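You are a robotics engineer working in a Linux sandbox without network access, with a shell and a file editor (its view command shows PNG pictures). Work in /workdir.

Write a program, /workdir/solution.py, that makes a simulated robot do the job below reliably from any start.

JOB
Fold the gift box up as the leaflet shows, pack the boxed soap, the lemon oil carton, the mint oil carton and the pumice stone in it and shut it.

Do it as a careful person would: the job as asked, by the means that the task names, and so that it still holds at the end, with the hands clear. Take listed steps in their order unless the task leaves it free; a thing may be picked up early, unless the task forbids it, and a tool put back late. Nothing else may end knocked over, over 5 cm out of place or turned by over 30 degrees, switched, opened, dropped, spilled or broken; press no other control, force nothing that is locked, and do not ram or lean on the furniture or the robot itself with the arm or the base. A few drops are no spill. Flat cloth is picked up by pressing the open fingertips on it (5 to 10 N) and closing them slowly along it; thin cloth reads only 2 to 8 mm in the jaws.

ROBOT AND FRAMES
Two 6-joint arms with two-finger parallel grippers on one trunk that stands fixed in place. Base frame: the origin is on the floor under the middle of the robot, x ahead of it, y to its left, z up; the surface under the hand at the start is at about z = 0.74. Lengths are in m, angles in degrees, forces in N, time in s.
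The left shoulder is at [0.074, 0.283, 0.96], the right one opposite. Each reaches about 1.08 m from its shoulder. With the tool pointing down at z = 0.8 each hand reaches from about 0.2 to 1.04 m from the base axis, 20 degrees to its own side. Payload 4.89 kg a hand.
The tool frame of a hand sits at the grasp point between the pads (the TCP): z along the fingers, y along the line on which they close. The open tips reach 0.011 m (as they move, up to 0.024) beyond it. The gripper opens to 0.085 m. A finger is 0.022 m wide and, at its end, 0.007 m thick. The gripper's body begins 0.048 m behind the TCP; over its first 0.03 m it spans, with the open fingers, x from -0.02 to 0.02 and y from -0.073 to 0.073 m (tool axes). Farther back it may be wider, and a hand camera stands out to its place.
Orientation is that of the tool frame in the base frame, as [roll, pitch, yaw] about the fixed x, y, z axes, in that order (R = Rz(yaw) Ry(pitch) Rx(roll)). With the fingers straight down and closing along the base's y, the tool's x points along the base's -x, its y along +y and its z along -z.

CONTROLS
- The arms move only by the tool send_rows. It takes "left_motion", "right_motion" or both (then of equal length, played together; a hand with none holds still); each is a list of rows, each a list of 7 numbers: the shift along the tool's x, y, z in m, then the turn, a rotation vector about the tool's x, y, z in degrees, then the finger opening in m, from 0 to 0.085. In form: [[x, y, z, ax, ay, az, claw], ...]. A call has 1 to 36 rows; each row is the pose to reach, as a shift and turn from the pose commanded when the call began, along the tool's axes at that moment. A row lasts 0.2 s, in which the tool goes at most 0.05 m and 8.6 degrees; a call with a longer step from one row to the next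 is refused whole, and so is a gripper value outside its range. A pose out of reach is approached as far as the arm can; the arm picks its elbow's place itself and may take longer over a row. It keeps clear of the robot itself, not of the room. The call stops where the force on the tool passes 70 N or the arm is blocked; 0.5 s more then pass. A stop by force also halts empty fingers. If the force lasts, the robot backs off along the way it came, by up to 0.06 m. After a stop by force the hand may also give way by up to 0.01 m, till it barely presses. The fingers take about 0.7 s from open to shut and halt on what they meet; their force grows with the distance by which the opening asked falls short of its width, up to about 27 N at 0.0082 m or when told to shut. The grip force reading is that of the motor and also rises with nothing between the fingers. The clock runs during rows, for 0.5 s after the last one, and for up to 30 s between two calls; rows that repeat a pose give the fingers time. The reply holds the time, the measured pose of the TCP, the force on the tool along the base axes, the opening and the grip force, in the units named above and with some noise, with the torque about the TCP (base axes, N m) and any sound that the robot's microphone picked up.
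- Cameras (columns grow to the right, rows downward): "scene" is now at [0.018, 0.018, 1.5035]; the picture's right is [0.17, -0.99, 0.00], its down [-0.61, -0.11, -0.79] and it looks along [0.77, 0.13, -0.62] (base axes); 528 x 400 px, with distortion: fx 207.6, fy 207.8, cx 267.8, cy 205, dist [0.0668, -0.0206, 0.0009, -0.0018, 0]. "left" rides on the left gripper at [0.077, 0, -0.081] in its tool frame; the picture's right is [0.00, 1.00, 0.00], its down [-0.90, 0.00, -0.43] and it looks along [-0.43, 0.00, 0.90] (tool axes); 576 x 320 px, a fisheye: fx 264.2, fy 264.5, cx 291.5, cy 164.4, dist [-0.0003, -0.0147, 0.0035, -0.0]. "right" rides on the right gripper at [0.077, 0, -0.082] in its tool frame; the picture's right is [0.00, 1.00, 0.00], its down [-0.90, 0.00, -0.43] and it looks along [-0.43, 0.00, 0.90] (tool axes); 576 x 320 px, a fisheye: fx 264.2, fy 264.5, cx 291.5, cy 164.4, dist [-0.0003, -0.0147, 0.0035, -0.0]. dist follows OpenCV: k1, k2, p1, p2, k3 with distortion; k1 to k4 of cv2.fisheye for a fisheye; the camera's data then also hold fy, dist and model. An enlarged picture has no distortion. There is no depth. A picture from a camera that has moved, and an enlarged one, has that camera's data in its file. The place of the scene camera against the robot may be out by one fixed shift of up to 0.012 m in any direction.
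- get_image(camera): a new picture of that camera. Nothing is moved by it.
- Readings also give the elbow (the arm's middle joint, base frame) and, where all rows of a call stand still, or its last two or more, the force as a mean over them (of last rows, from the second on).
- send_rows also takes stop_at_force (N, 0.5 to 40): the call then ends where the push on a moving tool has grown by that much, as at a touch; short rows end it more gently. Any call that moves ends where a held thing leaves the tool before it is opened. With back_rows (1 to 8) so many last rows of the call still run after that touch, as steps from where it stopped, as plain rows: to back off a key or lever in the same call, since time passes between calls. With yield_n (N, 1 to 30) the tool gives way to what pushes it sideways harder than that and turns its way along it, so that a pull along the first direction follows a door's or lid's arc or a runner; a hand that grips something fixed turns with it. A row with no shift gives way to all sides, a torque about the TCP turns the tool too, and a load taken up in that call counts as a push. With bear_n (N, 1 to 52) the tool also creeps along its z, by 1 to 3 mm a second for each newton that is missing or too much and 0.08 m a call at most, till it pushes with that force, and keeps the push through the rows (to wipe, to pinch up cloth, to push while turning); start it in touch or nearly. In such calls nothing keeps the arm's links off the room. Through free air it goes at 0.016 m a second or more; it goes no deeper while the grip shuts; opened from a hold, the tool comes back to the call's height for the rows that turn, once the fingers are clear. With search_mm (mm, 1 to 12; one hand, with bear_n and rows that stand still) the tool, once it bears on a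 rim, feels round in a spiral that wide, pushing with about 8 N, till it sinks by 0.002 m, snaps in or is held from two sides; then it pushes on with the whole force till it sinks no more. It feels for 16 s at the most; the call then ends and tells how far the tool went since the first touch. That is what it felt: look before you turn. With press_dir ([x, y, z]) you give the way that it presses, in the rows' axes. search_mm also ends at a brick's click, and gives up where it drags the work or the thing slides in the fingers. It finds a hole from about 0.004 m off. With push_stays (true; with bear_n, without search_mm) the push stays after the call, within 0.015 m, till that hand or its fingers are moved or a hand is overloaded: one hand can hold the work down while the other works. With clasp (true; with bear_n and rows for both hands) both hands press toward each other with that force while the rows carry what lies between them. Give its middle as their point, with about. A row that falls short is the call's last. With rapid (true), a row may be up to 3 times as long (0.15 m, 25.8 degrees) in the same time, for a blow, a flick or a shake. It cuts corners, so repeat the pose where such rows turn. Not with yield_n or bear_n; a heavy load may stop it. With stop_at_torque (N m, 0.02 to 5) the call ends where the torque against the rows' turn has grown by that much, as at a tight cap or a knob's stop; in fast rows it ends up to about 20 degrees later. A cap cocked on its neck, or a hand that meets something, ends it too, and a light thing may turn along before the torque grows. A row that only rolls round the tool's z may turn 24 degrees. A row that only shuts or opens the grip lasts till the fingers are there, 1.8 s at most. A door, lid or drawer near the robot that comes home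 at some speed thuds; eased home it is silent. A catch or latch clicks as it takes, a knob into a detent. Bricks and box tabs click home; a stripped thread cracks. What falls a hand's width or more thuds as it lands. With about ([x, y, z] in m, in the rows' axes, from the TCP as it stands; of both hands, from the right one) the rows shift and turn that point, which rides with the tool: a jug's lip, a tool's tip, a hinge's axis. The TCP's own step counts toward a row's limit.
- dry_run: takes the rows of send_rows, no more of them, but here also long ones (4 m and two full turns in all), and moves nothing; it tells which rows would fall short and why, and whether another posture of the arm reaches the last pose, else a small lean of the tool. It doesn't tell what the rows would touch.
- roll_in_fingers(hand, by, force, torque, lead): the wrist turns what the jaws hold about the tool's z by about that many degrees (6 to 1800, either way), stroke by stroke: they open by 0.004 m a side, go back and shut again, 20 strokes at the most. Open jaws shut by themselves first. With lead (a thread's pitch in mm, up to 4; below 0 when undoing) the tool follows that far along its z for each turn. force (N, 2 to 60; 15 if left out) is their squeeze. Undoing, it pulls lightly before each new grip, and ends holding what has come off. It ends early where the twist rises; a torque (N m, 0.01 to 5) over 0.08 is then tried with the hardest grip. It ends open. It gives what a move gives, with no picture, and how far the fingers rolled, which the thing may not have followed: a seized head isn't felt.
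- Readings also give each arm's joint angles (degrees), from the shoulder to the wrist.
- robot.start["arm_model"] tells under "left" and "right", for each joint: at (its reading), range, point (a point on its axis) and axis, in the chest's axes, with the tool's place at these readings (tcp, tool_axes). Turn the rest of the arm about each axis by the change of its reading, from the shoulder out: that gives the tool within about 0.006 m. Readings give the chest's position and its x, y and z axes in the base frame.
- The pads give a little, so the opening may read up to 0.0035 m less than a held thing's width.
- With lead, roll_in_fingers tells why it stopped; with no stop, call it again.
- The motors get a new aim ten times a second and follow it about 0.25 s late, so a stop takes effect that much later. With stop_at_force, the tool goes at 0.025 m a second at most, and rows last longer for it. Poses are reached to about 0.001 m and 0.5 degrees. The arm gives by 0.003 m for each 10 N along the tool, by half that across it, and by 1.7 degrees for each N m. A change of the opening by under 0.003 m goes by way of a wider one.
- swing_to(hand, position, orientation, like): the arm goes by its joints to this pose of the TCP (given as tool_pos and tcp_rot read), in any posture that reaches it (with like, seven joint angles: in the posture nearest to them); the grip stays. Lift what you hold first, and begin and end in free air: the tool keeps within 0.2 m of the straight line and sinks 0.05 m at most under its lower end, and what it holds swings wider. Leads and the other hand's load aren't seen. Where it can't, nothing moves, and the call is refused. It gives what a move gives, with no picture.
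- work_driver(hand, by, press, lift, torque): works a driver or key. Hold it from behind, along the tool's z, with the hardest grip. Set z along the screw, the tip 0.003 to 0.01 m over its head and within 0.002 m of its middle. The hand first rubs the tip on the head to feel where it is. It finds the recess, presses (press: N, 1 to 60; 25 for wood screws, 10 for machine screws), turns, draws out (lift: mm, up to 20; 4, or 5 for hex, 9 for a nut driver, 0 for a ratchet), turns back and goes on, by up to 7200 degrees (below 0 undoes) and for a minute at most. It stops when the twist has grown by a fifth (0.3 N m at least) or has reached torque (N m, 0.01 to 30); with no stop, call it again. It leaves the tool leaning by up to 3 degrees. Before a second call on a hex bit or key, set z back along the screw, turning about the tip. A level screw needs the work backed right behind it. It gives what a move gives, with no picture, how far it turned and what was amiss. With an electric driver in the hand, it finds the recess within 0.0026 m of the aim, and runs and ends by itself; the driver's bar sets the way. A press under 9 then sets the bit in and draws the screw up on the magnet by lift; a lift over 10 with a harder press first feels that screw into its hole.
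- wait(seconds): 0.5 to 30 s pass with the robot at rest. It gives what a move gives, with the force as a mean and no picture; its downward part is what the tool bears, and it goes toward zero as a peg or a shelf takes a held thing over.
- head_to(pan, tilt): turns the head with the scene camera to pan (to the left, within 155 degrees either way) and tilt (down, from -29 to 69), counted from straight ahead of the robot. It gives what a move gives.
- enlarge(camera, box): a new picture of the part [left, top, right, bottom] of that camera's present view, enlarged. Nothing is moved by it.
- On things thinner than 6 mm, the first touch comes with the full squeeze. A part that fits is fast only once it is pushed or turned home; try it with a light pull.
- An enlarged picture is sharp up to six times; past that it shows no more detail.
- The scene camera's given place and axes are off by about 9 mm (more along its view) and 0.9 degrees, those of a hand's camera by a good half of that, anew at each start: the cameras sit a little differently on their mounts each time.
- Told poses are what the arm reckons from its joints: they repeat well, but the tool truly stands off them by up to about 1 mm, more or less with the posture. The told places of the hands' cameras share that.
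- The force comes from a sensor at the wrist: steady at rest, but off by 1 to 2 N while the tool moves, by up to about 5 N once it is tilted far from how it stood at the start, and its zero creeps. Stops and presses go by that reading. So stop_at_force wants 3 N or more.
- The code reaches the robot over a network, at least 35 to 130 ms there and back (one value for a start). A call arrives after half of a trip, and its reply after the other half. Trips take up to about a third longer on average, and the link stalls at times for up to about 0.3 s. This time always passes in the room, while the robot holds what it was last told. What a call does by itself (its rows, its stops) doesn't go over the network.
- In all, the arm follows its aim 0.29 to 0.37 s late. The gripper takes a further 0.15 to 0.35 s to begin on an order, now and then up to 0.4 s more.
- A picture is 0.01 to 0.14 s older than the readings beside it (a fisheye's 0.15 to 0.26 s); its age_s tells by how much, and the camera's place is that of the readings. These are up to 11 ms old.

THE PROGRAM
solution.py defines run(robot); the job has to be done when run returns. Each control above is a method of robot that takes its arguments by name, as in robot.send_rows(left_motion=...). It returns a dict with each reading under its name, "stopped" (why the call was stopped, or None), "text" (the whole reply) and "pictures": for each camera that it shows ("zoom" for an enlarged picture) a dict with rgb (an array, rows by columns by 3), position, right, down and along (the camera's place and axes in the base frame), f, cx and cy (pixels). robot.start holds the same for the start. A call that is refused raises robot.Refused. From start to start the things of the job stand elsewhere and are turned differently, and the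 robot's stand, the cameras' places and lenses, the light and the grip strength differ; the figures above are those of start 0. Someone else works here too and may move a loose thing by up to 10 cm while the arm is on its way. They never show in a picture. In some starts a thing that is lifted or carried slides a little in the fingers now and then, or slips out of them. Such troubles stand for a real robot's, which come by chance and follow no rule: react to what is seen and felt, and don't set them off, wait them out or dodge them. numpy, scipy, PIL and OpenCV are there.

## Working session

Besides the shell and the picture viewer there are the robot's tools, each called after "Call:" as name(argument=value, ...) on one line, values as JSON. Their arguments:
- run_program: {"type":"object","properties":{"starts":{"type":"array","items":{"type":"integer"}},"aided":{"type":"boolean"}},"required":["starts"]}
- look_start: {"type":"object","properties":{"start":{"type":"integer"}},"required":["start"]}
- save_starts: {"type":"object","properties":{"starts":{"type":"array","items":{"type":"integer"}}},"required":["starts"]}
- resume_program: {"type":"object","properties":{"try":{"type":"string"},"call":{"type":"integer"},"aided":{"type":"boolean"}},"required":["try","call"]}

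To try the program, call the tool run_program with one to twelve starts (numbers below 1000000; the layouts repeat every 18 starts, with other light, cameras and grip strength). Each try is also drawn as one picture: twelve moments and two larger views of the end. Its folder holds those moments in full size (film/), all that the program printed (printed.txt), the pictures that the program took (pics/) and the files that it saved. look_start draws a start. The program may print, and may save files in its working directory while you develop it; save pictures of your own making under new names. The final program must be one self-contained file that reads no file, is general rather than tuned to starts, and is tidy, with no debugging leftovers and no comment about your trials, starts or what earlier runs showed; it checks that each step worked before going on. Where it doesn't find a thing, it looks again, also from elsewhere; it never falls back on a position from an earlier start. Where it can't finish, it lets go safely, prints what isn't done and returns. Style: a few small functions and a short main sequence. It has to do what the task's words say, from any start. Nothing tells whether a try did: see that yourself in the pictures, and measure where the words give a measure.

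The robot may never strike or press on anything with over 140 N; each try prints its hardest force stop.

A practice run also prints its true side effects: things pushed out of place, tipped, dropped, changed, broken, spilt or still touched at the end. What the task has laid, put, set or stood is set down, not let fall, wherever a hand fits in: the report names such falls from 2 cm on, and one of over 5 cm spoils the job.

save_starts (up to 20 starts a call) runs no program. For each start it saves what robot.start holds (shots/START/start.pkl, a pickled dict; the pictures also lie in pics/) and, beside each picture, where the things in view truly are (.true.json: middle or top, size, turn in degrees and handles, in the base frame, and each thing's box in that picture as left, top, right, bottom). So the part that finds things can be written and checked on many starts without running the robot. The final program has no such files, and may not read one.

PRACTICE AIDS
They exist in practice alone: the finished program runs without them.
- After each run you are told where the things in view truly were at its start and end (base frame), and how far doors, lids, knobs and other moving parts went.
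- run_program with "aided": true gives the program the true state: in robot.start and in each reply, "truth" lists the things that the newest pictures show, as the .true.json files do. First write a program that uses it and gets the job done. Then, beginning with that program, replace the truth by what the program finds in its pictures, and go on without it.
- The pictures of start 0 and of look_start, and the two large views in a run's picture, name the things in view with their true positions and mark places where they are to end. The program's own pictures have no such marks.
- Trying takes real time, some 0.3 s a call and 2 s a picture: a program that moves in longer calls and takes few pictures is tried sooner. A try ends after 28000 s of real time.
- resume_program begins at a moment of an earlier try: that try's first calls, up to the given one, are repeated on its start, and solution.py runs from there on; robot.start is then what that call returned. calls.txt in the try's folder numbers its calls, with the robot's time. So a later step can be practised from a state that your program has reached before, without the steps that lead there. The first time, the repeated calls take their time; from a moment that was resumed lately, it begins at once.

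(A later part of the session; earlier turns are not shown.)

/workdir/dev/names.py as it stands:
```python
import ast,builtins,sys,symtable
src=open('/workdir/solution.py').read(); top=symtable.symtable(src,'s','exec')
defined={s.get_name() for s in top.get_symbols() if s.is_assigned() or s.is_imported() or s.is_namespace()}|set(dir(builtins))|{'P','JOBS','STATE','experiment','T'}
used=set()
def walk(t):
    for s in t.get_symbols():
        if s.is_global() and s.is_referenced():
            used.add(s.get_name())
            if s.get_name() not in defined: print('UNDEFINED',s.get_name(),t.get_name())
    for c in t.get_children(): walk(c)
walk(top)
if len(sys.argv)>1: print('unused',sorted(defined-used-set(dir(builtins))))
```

```bash
cd /workdir && cp -r src dev/src_062 2>/dev/null; ls; ls dev; wc -l src/*
```

```text
dev
pics
runs
shots
solution.py
src
start0
build.sh
cam.py
ed.py
geo.py
goods_eval.py
lay.py
leaf.png
lg.sh
lib0.py
lib1.py
m1.py
m2.py
m3.py
m_close_ok.py
mont.png
mont.py
names.py
o.png
o014.png
o019.png
o023.png
o028.png
ops1.py
ops2.py
ops3.py
ops4.py
opt.py
plan_check.py
res.sh
resume.py
rl.sh
sheet.py
src_051
src_059
src_062
sum.sh
trace.py
truth_eyes.py
v.py
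x_cont.py
x_roll.py
x_side.py
  283 src/a_geometry.py
  138 src/b_paths.py
  160 src/c_plan.py
  207 src/d_motion.py
  283 src/e_actions.py
   84 src/f_steps.py
  374 src/g_vision.py
  214 src/h_main.py
 1743 total
```

```bash
cd /workdir && cat dev/sum.sh dev/lg.sh dev/build.sh; dev/sum.sh 062 | head -150
```

```text
#!/bin/bash
# usage: sum.sh 051
for d in /workdir/runs/$1_start*; do echo "--- ${d##*_} $(grep -c '^==' $d/log.txt) attempts, $(grep -c '  slide' $d/log.txt) slides; repeats: $(grep '^==' $d/log.txt | sed -E 's/^== #[0-9]+ real [0-9]+ cpu [0-9]+ //; s/ -?[0-9]+ (left|right) [0-9].*//' | uniq -cd | tr -s ' ' | tr '\n' ';')"; grep -E '^!!|Traceback|Error|LIMIT|TOO' $d/log.txt | cut -c1-130 | uniq -c | tail -${2:-4}; done
#!/bin/bash
# usage: lg.sh 051_start22 'pattern' [lines] [nth]
awk -v pat="$2" -v nth=${4:-1} '/^==/ && $0 ~ pat {k++} k>=nth' /workdir/runs/$1/log.txt | sed 's/stopped in row/ROW/; s/; the commanded pose is now the measured one//; s/the held thing left the tool/LEFT/; s/(\(left\|right\) hand)//; s/the push on the tool.*as was asked.*\(  \)/TOUCH /; s/^     //' | cut -c1-170 | head -${3:-20}
#!/bin/bash
# usage: build.sh [extra dev files]; vision file from $EYES
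cd /workdir; cat src/a_*.py src/b_*.py src/c_*.py src/d_*.py src/e_*.py src/f_*.py ${EYES:-src/g_*.py} src/h_*.py "$@" > solution.py; python3 -m py_compile solution.py && rm -rf __pycache__; python3 dev/names.py; wc -l solution.py
--- start21 18 attempts, 10 slides; repeats: 
      1 !! The box is folded, packed and shut.
--- start28 18 attempts, 3 slides; repeats: 
      1 !! The box is folded, packed and shut.
--- start34 16 attempts, 8 slides; repeats:  2 fold the left wing; 5 fold the flap;
      4 !! fold the flap: a pose was out of reach
      1 TOO MANY FAILS
--- start35 18 attempts, 1 slides; repeats: 
      1 !! The box is folded, packed and shut.
--- start36 18 attempts, 2 slides; repeats: 
      1 !! The box is folded, packed and shut.
--- start38 19 attempts, 1 slides; repeats:  2 pack the mint oil carton;
      1 !! pack the mint oil carton: stopped in row 10 (right hand): the held thing left the tool; the commanded pose is now the measured 
      1 !! The box is folded, packed and shut.
--- start39 18 attempts, 8 slides; repeats: 
      1 !! The box is folded, packed and shut.
--- start40 18 attempts, 1 slides; repeats: 
      1 !! The box is folded, packed and shut.
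--- start41 21 attempts, 1 slides; repeats:  4 fold the left wing;
      1 !! The box is folded, packed and shut.
--- start42 20 attempts, 5 slides; repeats:  2 fold the left side; 2 fold the left wing;
      1 !! The box is folded, packed and shut.
--- start45 18 attempts, 10 slides; repeats: 
      1 !! The box is folded, packed and shut.
--- start50 18 attempts, 1 slides; repeats: 
      1 !! The box is folded, packed and shut.
```

```bash
cd /workdir; cat src/a_geometry.py src/b_paths.py
```

```text
"""Fold a flat mailer box, pack four goods in it and shut it, with two arms.

Lengths are in mm, angles in degrees.  The world frame is the robot's base frame
with z counted from the table top.  The box frame lies in the middle of the box's
floor, with x along the front wall and y toward the lid.
"""
import itertools
import re
from collections import namedtuple
from contextlib import suppress
from functools import cached_property, partial

import cv2
import numpy as np
from scipy import ndimage
from scipy.signal import correlate
from scipy.spatial import cKDTree
from scipy.spatial.transform import Rotation

HANDS = ("left", "right")
SIDES = {"left": -1, "right": 1}
TABLE = 740.0
CARD = 2.7
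X, Y, Z = np.eye(3)


class Trouble(Exception):
    """A step did not go as planned."""


# ---------------------------------------------------------------- geometry

# A hand's pose: the middle between its finger tips, its axes and its opening.
Pose = namedtuple("Pose", "tip axes width")


def cos(angle):
    return np.cos(np.radians(angle))


def sin(angle):
    return np.sin(np.radians(angle))


def bearing(vector):
    return np.degrees(np.arctan2(vector[1], vector[0]))


def wrap(angle, period=360):
    return (angle + period / 2) % period - period / 2


def heading(angle):
    return np.array([cos(angle), sin(angle), 0.0])


def unit(vectors):
    return vectors / np.linalg.norm(vectors, axis=-1, keepdims=True)


def turn(axis, angle):
    return cv2.Rodrigues(np.radians(np.asarray(axis, float) * angle))[0]


def down(yaw, lean=0.0, toward=None):
    """Axes of a hand that points down with its x along yaw and then leans over."""
    toward = yaw if toward is None else toward
    return turn(heading(toward + 90), lean) @ turn(Z, yaw) @ np.diag([1.0, -1.0, -1.0])


def pose(tip, axes, width=0.0):
    return Pose(np.array(tip, float), axes, width)


def edge_pose(point, axes, width, edge):
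    """The pose that puts `edge` (tool axes, from between the tips) on `point`."""
    return pose(np.asarray(point, float) - axes @ np.asarray(edge, float), axes, width)


def backed(at, distance):
    return at._replace(tip=at.tip - at.axes[:, 2] * distance)


def raised(at, height):
    return at._replace(tip=at.tip + Z * height)


def opened(at, width):
    return at._replace(width=width)


def flipped(at):
    """The same grip with the fingers swapped."""
    return at._replace(axes=at.axes * [-1, -1, 1])


def tip_length(width):
    """How far the finger tips reach beyond the TCP."""
    return np.interp(width, [20, 40, 60, 85], [24.2, 22.6, 19.1, 11.2])


class Frame:
    """A rigid placement; called on points, a pose or a frame, it carries them along."""

    def __init__(self, origin=(0, 0, 0), axes=np.eye(3)):
        self.origin, self.axes = np.array(origin, float), axes

    def __call__(self, thing):
        if isinstance(thing, Pose):
            return Pose(self(thing.tip), self.axes @ thing.axes, thing.width)
        if isinstance(thing, Frame):
            return Frame(self(thing.origin), self.axes @ thing.axes)
        return np.asarray(thing, float) @ self.axes.T + self.origin

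    def inverse(self):
        return Frame(-self.origin @ self.axes, self.axes.T)


def on_table(x, y, yaw):
    return Frame((x, y, 0), turn(Z, yaw))


def place_of(frame):
    return np.array([*frame.origin[:2], bearing(frame.axes[:, 0])])


# ---------------------------------------------------------------- the box

Panel = namedtuple("Panel", "parent hinge outward outline")


def mirrored(half):
    return half + [(-x, y) for x, y in half[::-1]]


def cut_pattern():
    """The panels of the flat blank, each after the one it is hinged to."""
    panels = {
        "floor": Panel(None, (0, 0), 0, mirrored([(91.5, -71.6), (91.5, 71.6)])),
        "front": Panel("floor", (0, -71.6), -90, mirrored([(91.5, -71.6), (91.5, -114.6)])),
        "rim": Panel("front", (0, -114.6), -90, mirrored([(89, -114.6), (89, -121.2)])),
        "inner": Panel("rim", (0, -121.2), -90, mirrored(
            [(87.5, -121.2), (85.5, -163.5), (68, -163.5), (66, -166.5), (35, -166.5), (33, -163.5)])),
        "back": Panel("floor", (0, 71.6), 90, mirrored([(91.5, 71.6), (91.5, 114.5)])),
        "lid": Panel("back", (0, 114.5), 90, mirrored([(87, 114.5), (87, 247.5)])),
        "flap": Panel("lid", (0, 247.5), 90, mirrored([(82, 247.5), (70, 282)])),
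    }
    for side, s in SIDES.items():
        for name, parent, hinge, outward, outline in (
            ("side", "floor", (91.5, 0), 90 - 90 * s,
             [(91.5, -68.2), (134.8, -68.2), (134.8, 68.2), (91.5, 68.2)]),
            ("front ear", f"{side} side", (113, -68.2), -90,
             [(93.5, -68.2), (93.5, -124.5), (125, -124.5), (133.3, -106), (133.3, -68.2)]),
            ("back ear", f"{side} side", (113, 68.2), 90,
             [(93.5, 68.2), (93.5, 117), (124, 117), (133.3, 99), (133.3, 68.2)]),
            ("wing", "lid", (87, 191), 90 - 90 * s,
             [(87, 119), (97, 122), (110, 135), (122, 157), (122, 226), (87, 240)]),
        ):
            panels[f"{side} {name}"] = Panel(parent, (s * hinge[0], hinge[1]), outward,
                                             [(s * x, y) for x, y in outline])
    return panels


PANELS = cut_pattern()
FLAT = dict.fromkeys(PANELS, 0.0)


def fold(angles):
    """For each panel, the frame that takes it from the flat blank to these crease angles."""
    frames = {None: Frame()}
    for name, panel in PANELS.items():
        hinge = np.array([*panel.hinge, CARD / 2])
        axes = turn(heading(panel.outward - 90), angles[name])
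        frames[name] = frames[panel.parent](Frame(hinge - axes @ hinge, axes))
    return frames


def beads(corners, spacing):
    """Points along a closed outline, no farther apart than `spacing`."""
    corners = np.array(corners, float)
    return np.vstack([np.linspace(a, b, int(np.linalg.norm(b - a) / spacing) + 1, endpoint=False)
                      for a, b in zip(corners, np.roll(corners, -1, axis=0))])


def dots(outline):
    """Points all over a panel."""
    border = beads([(x, y, CARD / 2) for x, y in outline], 20)
    middle = border.mean(0)
    return np.vstack([border, (middle + 0.65 * (border - middle))[::2], (middle + 0.3 * (border - middle))[::4]])


DOTS = {name: dots(panel.outline) for name, panel in PANELS.items()}


def card_points(angles):
    """Points on all panels, in the box frame."""
    frames = fold(angles)
    return np.vstack([frames[name](points) for name, points in DOTS.items()])


# ---------------------------------------------------------------- the goods

BOARD = 9.0
Good = namedtuple("Good", "size rounding bulge slot")
GOODS = {
    "boxed soap": Good((72, 46, 26), 2, 0, (-37, -19)),
    "lemon oil carton": Good((68, 30, 30), 2, 0, (-41, 34)),
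    "mint oil carton": Good((68, 30, 30), 2, 0, (41, 34)),
    "pumice stone": Good((58, 38, 23), 15, 4, (43, -19)),
}


def block_points(size):
    """Points on the sides of a block that stands on its frame's origin."""
    rim = beads(mirrored([(size[0] / 2, -size[1] / 2), (size[0] / 2, size[1] / 2)]), 10)
    return np.array([(x, y, z) for x, y in rim for z in (size[2] / 2, size[2])])


# ---------------------------------------------------------------- the arms

SHOULDER = {"left": np.array([60.0, 420.0, 960 - TABLE]), "right": np.array([60.0, -420.0, 960 - TABLE])}
UPPER_ARM, FOREARM, WRIST_SIDE, WRIST_LINK, HAND_LENGTH = 425.0, 392.0, 134.0, 100.0, 242.0
NEAREST_WRIST = 280.0

# Balls that cover a hand and its wrist: x, y, z from the TCP and the radius.
HAND_BALLS = np.array([
    [0, 0, -44, 26], [0, 42, -48, 25], [0, -42, -48, 25], [0, 0, -90, 40], [0, 0, -135, 43],
    [0, 0, -185, 48], [80, 0, -78, 25], [52, 0, -85, 15], [-38, 0, -76, 26], [0, 0, -242, 62]], float)
BALL_RADII = np.r_[[11, 11, 15, 15], HAND_BALLS[:, 3], [62] * 7, [80] * 3]

Posture = namedtuple("Posture", "slack roll balls")


def wrist_axes(hand, wrist, along):
    """For a wrist point and a tool direction: the arm's sideways axis and its last link."""
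    offset = (wrist - SHOULDER[hand]) * [1, 1, 0]
    distance = np.maximum(np.linalg.norm(offset, axis=-1), WRIST_SIDE + 1)
    pan = np.arctan2(offset[..., 1], offset[..., 0]) - SIDES[hand] * np.arcsin(WRIST_SIDE / distance)
    across = np.stack([-np.sin(pan), np.cos(pan), 0 * pan], axis=-1)
    return across, unit(np.cross(along, across))


def posture(hand, at):
    """Spare reach, the last joint's angle and the covering balls for one pose or a stack of them."""
    width = np.asarray(at.width, float)[..., None]
    x, y, z = (at.axes[..., i] for i in range(3))
    tcp = at.tip - z * tip_length(width)
    wrist = tcp - z * HAND_LENGTH
    across, link = wrist_axes(hand, wrist, z)
    joint = wrist - link * WRIST_LINK
    span = joint - across * SIDES[hand] * WRIST_SIDE - SHOULDER[hand]
    length = np.linalg.norm(span, axis=-1, keepdims=True)
    ahead = (length ** 2 + UPPER_ARM ** 2 - FOREARM ** 2) / (2 * length)
    elbow = unit(span) * ahead + np.cross(unit(span), across) * np.sqrt(np.maximum(UPPER_ARM ** 2 - ahead ** 2, 0))
    balls = [at.tip + y * s * (width / 2 + out) - z * back for out, back in ((2, 11), (8, 30)) for s in (-1, 1)]
    balls += [tcp + at.axes @ ball[:3] for ball in HAND_BALLS]
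    balls += [joint - link * 15, wrist - link * 50, joint - across * SIDES[hand] * 67]
    balls += [SHOULDER[hand] + span + (elbow - span) * part for part in (0, 0.25, 0.5, 0.75)]
    balls += [SHOULDER[hand] + elbow + across * SIDES[hand] * 10]
    balls += [SHOULDER[hand] + elbow * part + across * SIDES[hand] * 138 for part in (1, 0.7)]
    roll = np.degrees(np.arctan2(np.sum(np.cross(x, link) * z, axis=-1), -np.sum(x * link, axis=-1)))
    cramped = np.linalg.norm((wrist - SHOULDER[hand])[..., :2], axis=-1) - NEAREST_WRIST
    return Posture(np.minimum(UPPER_ARM + FOREARM - length[..., 0], cramped), roll, np.stack(balls, axis=-2))


def rolled_to(hand, tip, along, roll, width):
    """The pose with this tool direction and this angle of the last joint."""
    link = wrist_axes(hand, tip - along * (tip_length(width) + HAND_LENGTH), along)[1]
    x = turn(along, roll) @ -link
    return pose(tip, np.column_stack([x, np.cross(along, x), along]), width)


def stack(poses):
    return Pose(*(np.array(column) for column in zip(*poses)))


def pick(poses, index):
    return Pose(*(column[index] for column in poses))


def carried(frame, poses):
    """A stack of poses, carried along by a frame."""
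    return Pose(frame(poses.tip), frame.axes @ poses.axes, poses.width)


# ---------------------------------------------------------------- hand paths, in the box frame

LIFT_WIDTH = 40.0
FINGER_HALF = 11.0
SKEW = 4.0
LID_PRESSES = [edge_pose((0, -65, 46), down(toward, lean), 0, (FINGER_HALF * (lean > 0), 0, 0))
               for toward, lean in ((0, 0), (0, 15), (180, 15), (0, 30), (180, 30))]


def panel_frame(name):
    """On the panel's crease, with x toward its free edge."""
    panel = PANELS[name]
    return on_table(*panel.hinge, panel.outward)


def corner_at(x, z, side, roll=0.0, yaw=0.0, lean=0.0, height=0.0):
    """Open fingers before a panel's free edge, with the inner corner of one of them at x, z."""
    axes = turn(Y, lean) @ turn(Z, yaw) @ turn(X, roll) @ down(0)
    return edge_pose((x, 26 * side, z), axes, LIFT_WIDTH, (-FINGER_HALF, -26 * side, -height))


def lift_path(length, edge, level):
    """One finger presses on the edge and drags it up; then the other, still low, gets under it."""
    def pressing(rise):
        return edge - 4 - length + np.sqrt(length ** 2 - rise ** 2)
    path = [corner_at(edge - 3.5, level, 1, yaw=SKEW)] * 2
    path += [corner_at(pressing(rise), level + rise, 1, 1.1 * rise, SKEW) for rise in (2.5, 5, 7.5, 10)]
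    return path + [corner_at(pressing(10) + back, level + 10, 1, 11, yaw)
                   for yaw, back in ((2, 0), (0, 0), (-2, 1), (-SKEW, 3))]


def carry_path(length, edge, level):
    """The lifted edge rides on the second finger while the hand squares up and leans out."""
    first, last = (16, 60) if length < 60 else (8, 40)
    path = []
    for part in np.linspace(0, 1, 11):
        angle = first + part * (last - first)
        radius = length - 3.5 + part * (2.2 if length < 60 else -5.5)
        skew = min(1, 2.2 * (1 - part))
        path.append(corner_at(edge - length + radius * cos(angle), level + radius * sin(angle), -1,
                              11 * skew, -SKEW * skew, min(25, 4 + 44 * part), 9))
    return path


def push_pose(length, angle, shift=0.0):
    """Both finger tips on the outer face of a panel that stands at this angle."""
    radius = min(length - 9, 80)
    return corner_at(shift + radius * cos(angle) + CARD / 2 * sin(angle),
                     CARD / 2 + radius * sin(angle) - CARD / 2 * cos(angle), -1, lean=25)


def ear_pose(s, t, x, y, z, lean=0.0, width=0.0):
    """At the ear on side s and end t, with the inner finger's pad at x."""
    return pose((s * (x + width / 2), t * y, z), down(-90, lean, 90 - 90 * s), width)


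def ear_sweep(s, t, angle):
    """The inner finger bends the ear to this angle; the outer one backs the side wall."""
    x = 90 - 34 * sin(angle)
    return ear_pose(s, t, x, 80.5 + 34 * cos(angle), 15, 0, np.interp(angle, [110, 135], [104, 96]) - x)


def ear_paths(s, t):
    """The way down beside an ear, the push that turns it in, the overbending and the way out."""
    approach = [ear_pose(s, t, 128, 108, 75, 20), ear_pose(s, t, 125, 108, 12, 20)]
    push = [ear_pose(s, t, *at) for at in ((100, 108, 12, 20), (82, 108, 12, 20), (66, 100, 12, 12), (60, 90, 14))]
    bend = [ear_pose(s, t, 56, 89, 15, 0, 48)] * 3 + [ear_sweep(s, t, angle) for angle in range(90, 151, 6)]
    leave = [ear_sweep(s, t, angle) for angle in (138, 126, 114, 102, 90, 80)] + [ear_pose(s, t, 56, 90, 75, 0, 48)]
    return approach, push, bend, leave


def roll_pose(y, z, lean, width, edge=0.0):
    """Fingers across the front wall, with a tip edge of the inner one at y, z."""
    return edge_pose((0, y, z), down(0, lean, -90), width, (0, -width / 2 - edge, 0))


def roll_paths():
    """The way in behind the slanting front wall, the wall up and over, and the inner wall down."""
    rise = [roll_pose(-73.1 - 80 * cos(angle), 1.4 + 80 * sin(angle), 30, 40, 7)
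            for angle in (28, 35, 45, 55, 65, 75, 85, 92)]
    over = [roll_pose(-71.6 + np.interp(angle, [45, 80], [2, -2]) + 39 * sin(angle) - 1.4 * cos(angle),
                      44.4 + 39 * cos(angle) + 1.4 * sin(angle), np.interp(angle, [15, 80], [30, 10]), 40, 7)
            for angle in (15, 30, 45, 60, 70, 80)]
    lower = [roll_pose(*at) for at in ((-39, 44, 8, 41), (-37, 38, 4, 41), (-36, 32, 0, 41), (-37, 26, 0, 37),
                                       (-39, 20, 0, 34), (-42, 15, 0, 31), (-46, 11, 0, 27), (-50, 10, 0, 24))]
    return [roll_pose(-168, 85, 30, 40, 7), roll_pose(-165, 38, 30, 40, 7)], rise, over, lower


def uncurl_paths():
    """For a front wall that has sprung back half rolled: the fingers straddle it and set it upright."""
    def outer_at(y, z, lean=30, width=61):
        return edge_pose((0, y, z), down(0, lean, -90), width, (0, width / 2, 0))
    rise = [outer_at(-73.5 - 30 * cos(angle), 30 * sin(angle)) for angle in (45, 60, 75, 90)]
    return [outer_at(-135, 80), outer_at(-112, 18)], rise, [outer_at(-73.5, 33, 22, 48), outer_at(-73.5, 37, 12, 41)]


def lid_frames(back, lid, flap=0.0):
    frames = fold({**FLAT, "back": back, "lid": lid, "flap": flap})
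    return frames["lid"], frames["flap"]


def wing_grip(s, back, width=0.0):
    """Pinching a lid wing while the back wall stands at this angle."""
    return lid_frames(back, 0)[0](pose((88.5 * s, 194.5, 15.4), down(90, 45), width))


def lid_push(back, lid, distance, lean, width=70.0):
    """The upper of two open fingers on the lid's outer face, this far from its crease."""
    point = lid_frames(back, lid)[0]((0, 114.5 + distance, 0))
    return edge_pose(point, down(180, lean, 90), width, (0, -width / 2, 0))


def lid_straddle(lid, width, backing=(0, 72.0, 36.0)):
    """One finger on the lid and the other behind the back wall."""
    frame = lid_frames(90, lid)[0]
    offset, along = backing - frame((0, 114.5, 0)), frame.axes[:, 1]
    distance = offset @ along + np.sqrt(width ** 2 - offset @ offset + (offset @ along) ** 2)
    span = along * distance - offset
    return lid_push(90, lid, distance, np.degrees(np.arctan2(span[2], -span[1])), width)


def front_push(point, lean):
    """Shut fingers that lean out over the front, with their leading edge on a point."""
    return edge_pose(point, down(-90, lean), 0, (-FINGER_HALF, 0, 0))


def flap_push(lid, flap, radius, gap=0.0):
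    return front_push(lid_frames(90, lid, flap)[1]((0, 247.5 + radius, -gap)), 18)


def lid_paths():
    """The way in under the resting lid, and the push that takes it over the box."""
    behind = pose((0, 300, 70), down(180, 60, 90), 70)
    over = [lid_push(*at) for at in ((36, 0, 120, 60), (50, 0, 115, 60), (70, 3, 110, 58),
                                     (88, 6, 100, 55), (90, 15, 75, 52), (90, 25, 62, 50))]
    return [raised(behind, 50), behind], over + [lid_straddle(lid, 70) for lid in (40, 50, 58, 62)]
```

```bash
cd /workdir && cat src/c_plan.py src/d_motion.py
```

```text
# ---------------------------------------------------------------- planning

# One step of the job.  `leads` and `helpers` list the ways the two hands can do it, each as a
# stack of key poses; `support` are the points of the box that have to rest on the table.
Step = namedtuple("Step", "name action check result leads helpers support hands")
Choice = namedtuple("Choice", "margin hand lead helper")
NO_CHOICE = Choice(-np.inf, None, None, None)
AMPLE = 30.0


def other(hand):
    return HANDS[1 - HANDS.index(hand)]


def nearer(point):
    return min(HANDS, key=lambda hand: np.linalg.norm(point - SHOULDER[hand]))


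def both_ways(keys):
    """A path as it is and with the fingers swapped."""
    return [stack(keys), stack([flipped(at) for at in keys])]


def gaps(balls, points):
    """How far each ball is from the nearest of the points in a tree."""
    return points.query(balls, distance_upper_bound=160)[0] - BALL_RADII[:balls.shape[-2]]


def gap_between(balls, others):
    """The least gap from one hand's balls, in all their poses, to each set of the other's."""
    first, second = balls.reshape(-1, 3), others.reshape(-1, 3)
    apart = np.sqrt(np.maximum(np.sum(second ** 2, 1)[:, None] + np.sum(first ** 2, 1) - 2 * second @ first.T, 0))
    apart = (apart - np.resize(BALL_RADII, len(first))).min(1) - np.resize(BALL_RADII, len(second))
    return apart.reshape(len(others), -1).min(1)


def holds(spots, shapes):
    """Poses in which a hand can press on one of the spots, clear of the card in all these shapes."""
    poses = [edge_pose(spot, down(toward, lean), 0, (FINGER_HALF, 0, 0))
             for lean in (28, 14, 42) for spot in spots for toward in range(0, 360, 30)]
    poses = stack([way for at in poses for way in (at, flipped(at))])
    card = np.vstack([card_points(shape) for shape in shapes])
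    clear = gaps(posture("left", poses).balls[:, :14], cKDTree(card[card[:, 2] > spots[0][2] + 5])).min(1) > 2
    return pick(poses, (clear, None))


def difference(start, end):
    """From one place of the box to another, turning the short way."""
    change = np.array(end - start, float)
    change[..., 2] = wrap(change[..., 2])
    return change


def effort(start, end):
    return np.linalg.norm(difference(start, end) / [100, 100, 30], axis=-1)


class Room:
    """The table's near edge and what stands on the table."""

    def __init__(self, normal, offset, obstacles):
        self.normal, self.offset = np.array([*normal, 0.0]), offset
        self.obstacles, self.tall = cKDTree(obstacles), obstacles[obstacles[:, 2] > 50]
        self.ground = cKDTree(obstacles[obstacles[:, 2] == 0, :2])

    def depth(self, points):
        """How far points lie behind the table's edge."""
        return points @ self.normal - self.offset

    def freedom(self, hand, poses, obstacles=None):
        """For paths of key poses: the least margin to the arm's limits and the room, and the balls."""
        slack, roll, balls = posture(hand, poses)
        margin = np.minimum(slack - 12, 2 * (171 - abs(roll))).min(-1)
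        margin[np.ptp(roll, axis=-1) > 150] = -np.inf
        margin[(balls[..., 4:, 2] - BALL_RADII[4:]).min((-1, -2)) < 2] = -np.inf
        open_ways = margin > 0
        if open_ways.any():
            apart = gaps(balls[open_ways], self.obstacles if obstacles is None else obstacles)
            margin[open_ways] = np.minimum(margin[open_ways], apart.min((-1, -2)))
        return np.minimum(margin, AMPLE), balls

    def choose(self, step, box):
        """The hands and the variants that do a step with most to spare."""
        best, footing = NO_CHOICE, self.depth(box(step.support)).min() + 20
        for hand in step.hands if footing > 0 else ():
            margins, balls = self.freedom(hand, carried(box, step.leads))
            margins = np.minimum(margins, footing)
            if margins.max() <= max(best.margin, 0):
                continue
            if step.helpers is None:
                best = Choice(margins.max(), hand, margins.argmax(), None)
                continue
            spare, helper_balls = self.freedom(other(hand), carried(box, step.helpers))
            for lead in np.flatnonzero(margins > 0):
                ways = np.flatnonzero(spare > max(best.margin, 0))
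                if margins[lead] > best.margin and len(ways):
                    apart = gap_between(balls[lead], helper_balls[ways])
                    total = np.minimum(np.minimum(spare[ways], apart), margins[lead])
                    if total.max() > best.margin:
                        best = Choice(total.max(), hand, lead, ways[total.argmax()])
        return best

    def places(self, outline):
        """Places and turns for the box, all over the free near part of the table."""
        along = np.cross(Z, self.normal)
        spots = [self.normal * (self.offset + depth) + along * shift
                 for depth in range(80, 260, 20) for shift in range(-500, 501, 25)]
        places = np.array([(*spot[:2], yaw) for spot in spots for yaw in range(-180, 180, 15)
                           if all(np.hypot(*(spot - SHOULDER[hand])[:2]) < 1120 for hand in HANDS)])
        return places[self.elbow_room(places, outline) > 15]

    def elbow_room(self, places, outline):
        """For each place of the box, the gap from its outline to the things on the table."""
        places = np.atleast_2d(places)
        c, s = cos(places[:, 2:]), sin(places[:, 2:])
        x, y = outline[:, 0], outline[:, 1]
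        points = np.stack([places[:, :1] + c * x - s * y, places[:, 1:2] + s * x + c * y], axis=-1)
        return self.ground.query(points, distance_upper_bound=80)[0].min(1)

    def margins(self, steps, place, needed):
        """The margins of as many steps in a row as can be done at a place."""
        margins = (self.choose(step, on_table(*place)).margin for step in steps)
        return list(itertools.takewhile(lambda margin: margin >= needed, margins))

    def work_place(self, steps, outline, now):
        """The place where most steps in a row can be done, and their margins there."""
        places = self.places(outline)
        best = (0, -np.inf, None, [])
        for place in places[np.argsort(effort(now, places))]:
            needed = best[1] + effort(now, place)
            if not best[0] or self.margins(steps[best[0]:][:1], place, 10) or (
                    needed < AMPLE and self.margins(steps[best[0] - 1:][:1], place, needed)):
                margins = self.margins(steps, place, 10)
                score = (len(margins), min(margins, default=-np.inf) - effort(now, place))
                if score > best[:2]:
                    best = (*score, place, margins)
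        if not best[0]:
            raise Trouble("there is no place within reach for it")
        return best[2:]

    def can_slide(self, outline, stops, wanted):
        """Whether the box keeps this far from the things on a way from stop to stop, or gets there briskly."""
        way = np.vstack([np.linspace(start, start + difference(start, end), int(10 * effort(start, end)) + 2)
                         for start, end in zip(stops, stops[1:])])
        room = self.elbow_room(way, outline)
        needed = np.minimum(*(room[end] - 2 + 25 * effort(way[end], way) for end in (0, -1)))
        return (room >= np.minimum(needed, wanted)).all()

    def slide_toward(self, outline, now, goal):
        """The end of the first leg of a way along which the box can slide to the goal."""
        places = self.places(outline)
        places = places[effort(now, places) > 0.3]
        places = places[np.argsort(effort(now, places) + effort(places, goal))]
        for wanted, count in ((32, 150), (20, 300), (10, len(places))):
            for via in [goal, *places[:count]]:
                if self.can_slide(outline, (now, via, goal), wanted):
                    return via
        raise Trouble("there is no room to slide the box")


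# ---------------------------------------------------------------- moving the arms

NOTCH = 3.4


def between(start, end, part):
    twist = Rotation.from_matrix(start.axes.T @ end.axes).as_rotvec()
    return Pose(start.tip + part * (end.tip - start.tip), start.axes @ Rotation.from_rotvec(part * twist).as_matrix(),
                start.width + part * (end.width - start.width))


def tcp(at):
    return at.tip - at.axes[:, 2] * tip_length(at.width)


def rows_needed(start, end, stride):
    shift = max(np.linalg.norm(end.tip - start.tip), np.linalg.norm(tcp(end) - tcp(start)))
    twist = np.degrees(Rotation.from_matrix(start.axes.T @ end.axes).magnitude())
    return max(1, int(np.ceil(max(shift / stride, twist / min(8, 2 * stride)) - 1e-6)))


def row(start, end):
    """One row for the robot.  The opening goes in notches, since the gripper makes a detour for a finer step."""
    twist = Rotation.from_matrix(start.axes.T @ end.axes).as_rotvec(degrees=True)
    shift = (tcp(end) - tcp(start)) @ start.axes / 1000
    return [float(value) for value in (*shift, *twist, np.clip(round(end.width / NOTCH) * NOTCH, 0, 85) / 1000)]


class Arms:
    """Sends paths to the robot and keeps track of the poses it has been told."""

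    def __init__(self, robot):
        self.robot, self.reply, self.heard = robot, robot.start, ""
        self.things = cKDTree([(0, 0, -TABLE)])
        self.told = {hand: pose(Z, None, min(85, self.width(hand))) for hand in HANDS}
        self.told = {hand: self.measured(hand) for hand in HANDS}

    def width(self, hand):
        return 1000 * self.reply[f"{hand}_width"]

    def holds(self, hand):
        return self.width(hand) > self.told[hand].width + NOTCH * 0.6

    def force(self, hand):
        return np.array(self.reply.get(f"{hand}_mean force") or self.reply[f"{hand}_ft_force"])

    def measured(self, hand):
        axes = Rotation.from_euler("xyz", self.reply[f"{hand}_tcp_rot"], degrees=True).as_matrix()
        width = self.told[hand].width
        return pose(1000 * np.array(self.reply[f"{hand}_tool_pos"]) - Z * TABLE + axes[:, 2] * tip_length(width),
                    axes, width)

    def lag(self, hand):
        return np.linalg.norm(self.measured(hand).tip - self.told[hand].tip)

    def wait(self, seconds):
        self.reply = self.robot.wait(seconds=seconds)

    def move(self, paths, stride, carrying=False, **options):
        """Plays equally long paths, at most `stride` mm a row.  Tells whether a touch ended them."""
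        rows, last = {hand: [] for hand in paths}, dict(self.told)
        for ends in zip(*paths.values()):
            count = max(rows_needed(last[hand], end, stride) for hand, end in zip(paths, ends))
            for hand, end in zip(paths, ends):
                rows[hand] += [between(last[hand], end, part / count) for part in range(1, count + 1)]
                last[hand] = end
        while all(rows.values()):
            sent = {hand: rest[:36] for hand, rest in rows.items()}
            self.reply = self.robot.send_rows(**options, **{
                f"{hand}_motion": [row(self.told[hand], at) for at in part] for hand, part in sent.items()})
            self.heard += str(self.reply.get("heard") or "")
            self.told.update({hand: part[-1] for hand, part in sent.items()})
            stopped = self.reply["stopped"]
            if stopped:
                return self.after_stop(stopped, rows, stride, carrying, options)
            if "out of reach" in self.reply["text"] and max(map(self.lag, paths)) > 8:
                self.told = {hand: self.measured(hand) for hand in HANDS}
                raise Trouble("a pose was out of reach")
            rows = {hand: rest[36:] for hand, rest in rows.items()}
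        return False

    def after_stop(self, stopped, rows, stride, carrying, options):
        """Card that slides off the fingers also stops a call; then the rest of it is played."""
        done = re.search(r"row (\d+)", stopped)
        done = int(done.group(1)) if done else 1
        for hand, rest in rows.items():
            self.told[hand] = rest[min(done, len(rest)) - 1]
        self.told = {hand: self.measured(hand) for hand in HANDS}
        if "as was asked" in stopped:
            return True
        if carrying or "left the tool" not in stopped:
            raise Trouble(stopped)
        return self.move({hand: rest[min(done, len(rest) - 1):] for hand, rest in rows.items()}, stride, **options)

    def press(self, hand, direction, newtons, path, stride=20, **options):
        """Pushes with a set force all along a path."""
        self.move({hand: path}, stride, bear_n=newtons,
                  press_dir=[float(value) for value in direction @ self.told[hand].axes], **options)
        self.told[hand] = self.measured(hand)

    def settle(self, hand):
        """In free air, where a hand follows its orders, takes out what pressing has added to them."""
        self.told[hand] = between(self.told[hand], self.measured(hand), 0.9 if self.lag(hand) > 1.5 else 0.3)

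    def balls(self, hand):
        return posture(hand, self.told[hand]).balls

    def travel(self, hand, end, carrying=False):
        """Draws a hand back from among the things, then goes round them and the other arm."""
        start = backed(self.told[hand], 75) if self.told[hand].tip[2] < 60 else self.told[hand]
        path = free_way(hand, start, end, self.things, self.balls(other(hand)), 35 if carrying else 18)
        self.move({hand: [between(self.told[hand], start, 0.3), start] + path}, 24 if carrying else 45, carrying)
        self.settle(hand)


class Hand:
    """One arm, commanded in some frame.  In the odd ways of a step its fingers are swapped."""

    def __init__(self, arms, name, frame, way=0):
        self.arms, self.name, self.frame, self.way, self.flip = arms, name, frame, way, way % 2

    def within(self, frame):
        return Hand(self.arms, self.name, self.frame(frame), self.way)

    def world(self, path):
        return [self.frame(flipped(at) if self.flip else at) for at in path]

    def local(self, at):
        return self.frame.inverse()(flipped(at) if self.flip else at)

    def where(self):
        return self.local(self.arms.measured(self.name))

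    def force(self):
        return self.arms.force(self.name) @ self.frame.axes

    def go(self, path, stride, **options):
        return self.arms.move({self.name: self.world(path)}, stride, **options)

    def fly(self, path, stride=20, **options):
        """A move that ends in free air."""
        self.go(path, stride, **options)
        self.arms.settle(self.name)

    def travel(self, at, **options):
        self.arms.travel(self.name, *self.world([at]), **options)

    def touch(self, at, stride, newtons=3):
        """Goes toward a pose and tells whether something stopped it."""
        return self.go([at], stride, stop_at_force=newtons)

    def press(self, direction, newtons, seconds, **options):
        still = [self.arms.told[self.name]] * round(5 * seconds)
        self.arms.press(self.name, self.frame.axes @ direction, newtons, still, **options)

    def grip(self, width):
        """Sets the opening, with the TCP kept still, and returns what it then reads."""
        at = self.arms.told[self.name]
        at = pose(tcp(at) + at.axes[:, 2] * tip_length(width), at.axes, width)
        self.arms.move({self.name: [at] * 5}, 20)
        return self.arms.width(self.name)


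def sweep(hand, stops):
    """Poses from stop to stop, with the last joint turning evenly and so within its range."""
    path = []
    for start, end in zip(stops, stops[1:]):
        rolls = posture(hand, stack([start, end])).roll
        tilt = np.degrees(np.linalg.norm(end.axes[:, 2] - start.axes[:, 2]))
        count = int(max(np.linalg.norm(end.tip - start.tip) / 36, (np.ptp(rolls) + tilt) / 7)) + 1
        for part in np.arange(1, count + 1) / count:
            def mix(first, second):
                return first + part * (second - first)
            path.append(rolled_to(hand, mix(start.tip, end.tip), unit(mix(start.axes[:, 2], end.axes[:, 2])),
                                  mix(*rolls), mix(start.width, end.width)))
    return path


def free_way(hand, start, end, things, other_balls, wanted):
    """A path through the air that keeps clear of the things, the table and the other arm."""
    def clearance(poses):
        slack, _, balls = posture(hand, poses)
        return np.min([slack + 5, gaps(balls, things).min(1), gap_between(other_balls, balls),
                       (balls[..., 2] - BALL_RADII).min(1)], axis=0)

    at_ends = clearance(stack([start, end]))
    random, tried = np.random.default_rng(0), []
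    for attempt in range(200):
        stops = [start, end]
        if attempt:
            homeward = unit((SHOULDER[hand] - end.tip) * [1, 1, 0])
            spread = min(20 + 3 * attempt, 130)
            detours = [random.normal(0, spread, 3) * [1, 1, 0.5] + (Z + homeward / 2) * spread for _ in stops]
            stops[1:1] = [at._replace(tip=at.tip + detour) for at, detour in zip(stops, detours)]
        path = sweep(hand, stops)
        poses = stack(path)
        from_ends = np.linalg.norm(poses.tip[:, None] - [start.tip, end.tip], axis=-1)
        needed = np.minimum(wanted, (at_ends - 3 + 0.15 * from_ends).min(1))
        tried.append(((clearance(poses) - needed).min(), path))
        if tried[-1][0] >= 0:
            break
    spare, path = max(tried, key=lambda option: option[0])
    if spare < -10:
        raise Trouble(f"there is no free way for the {hand} hand")
    return path
```

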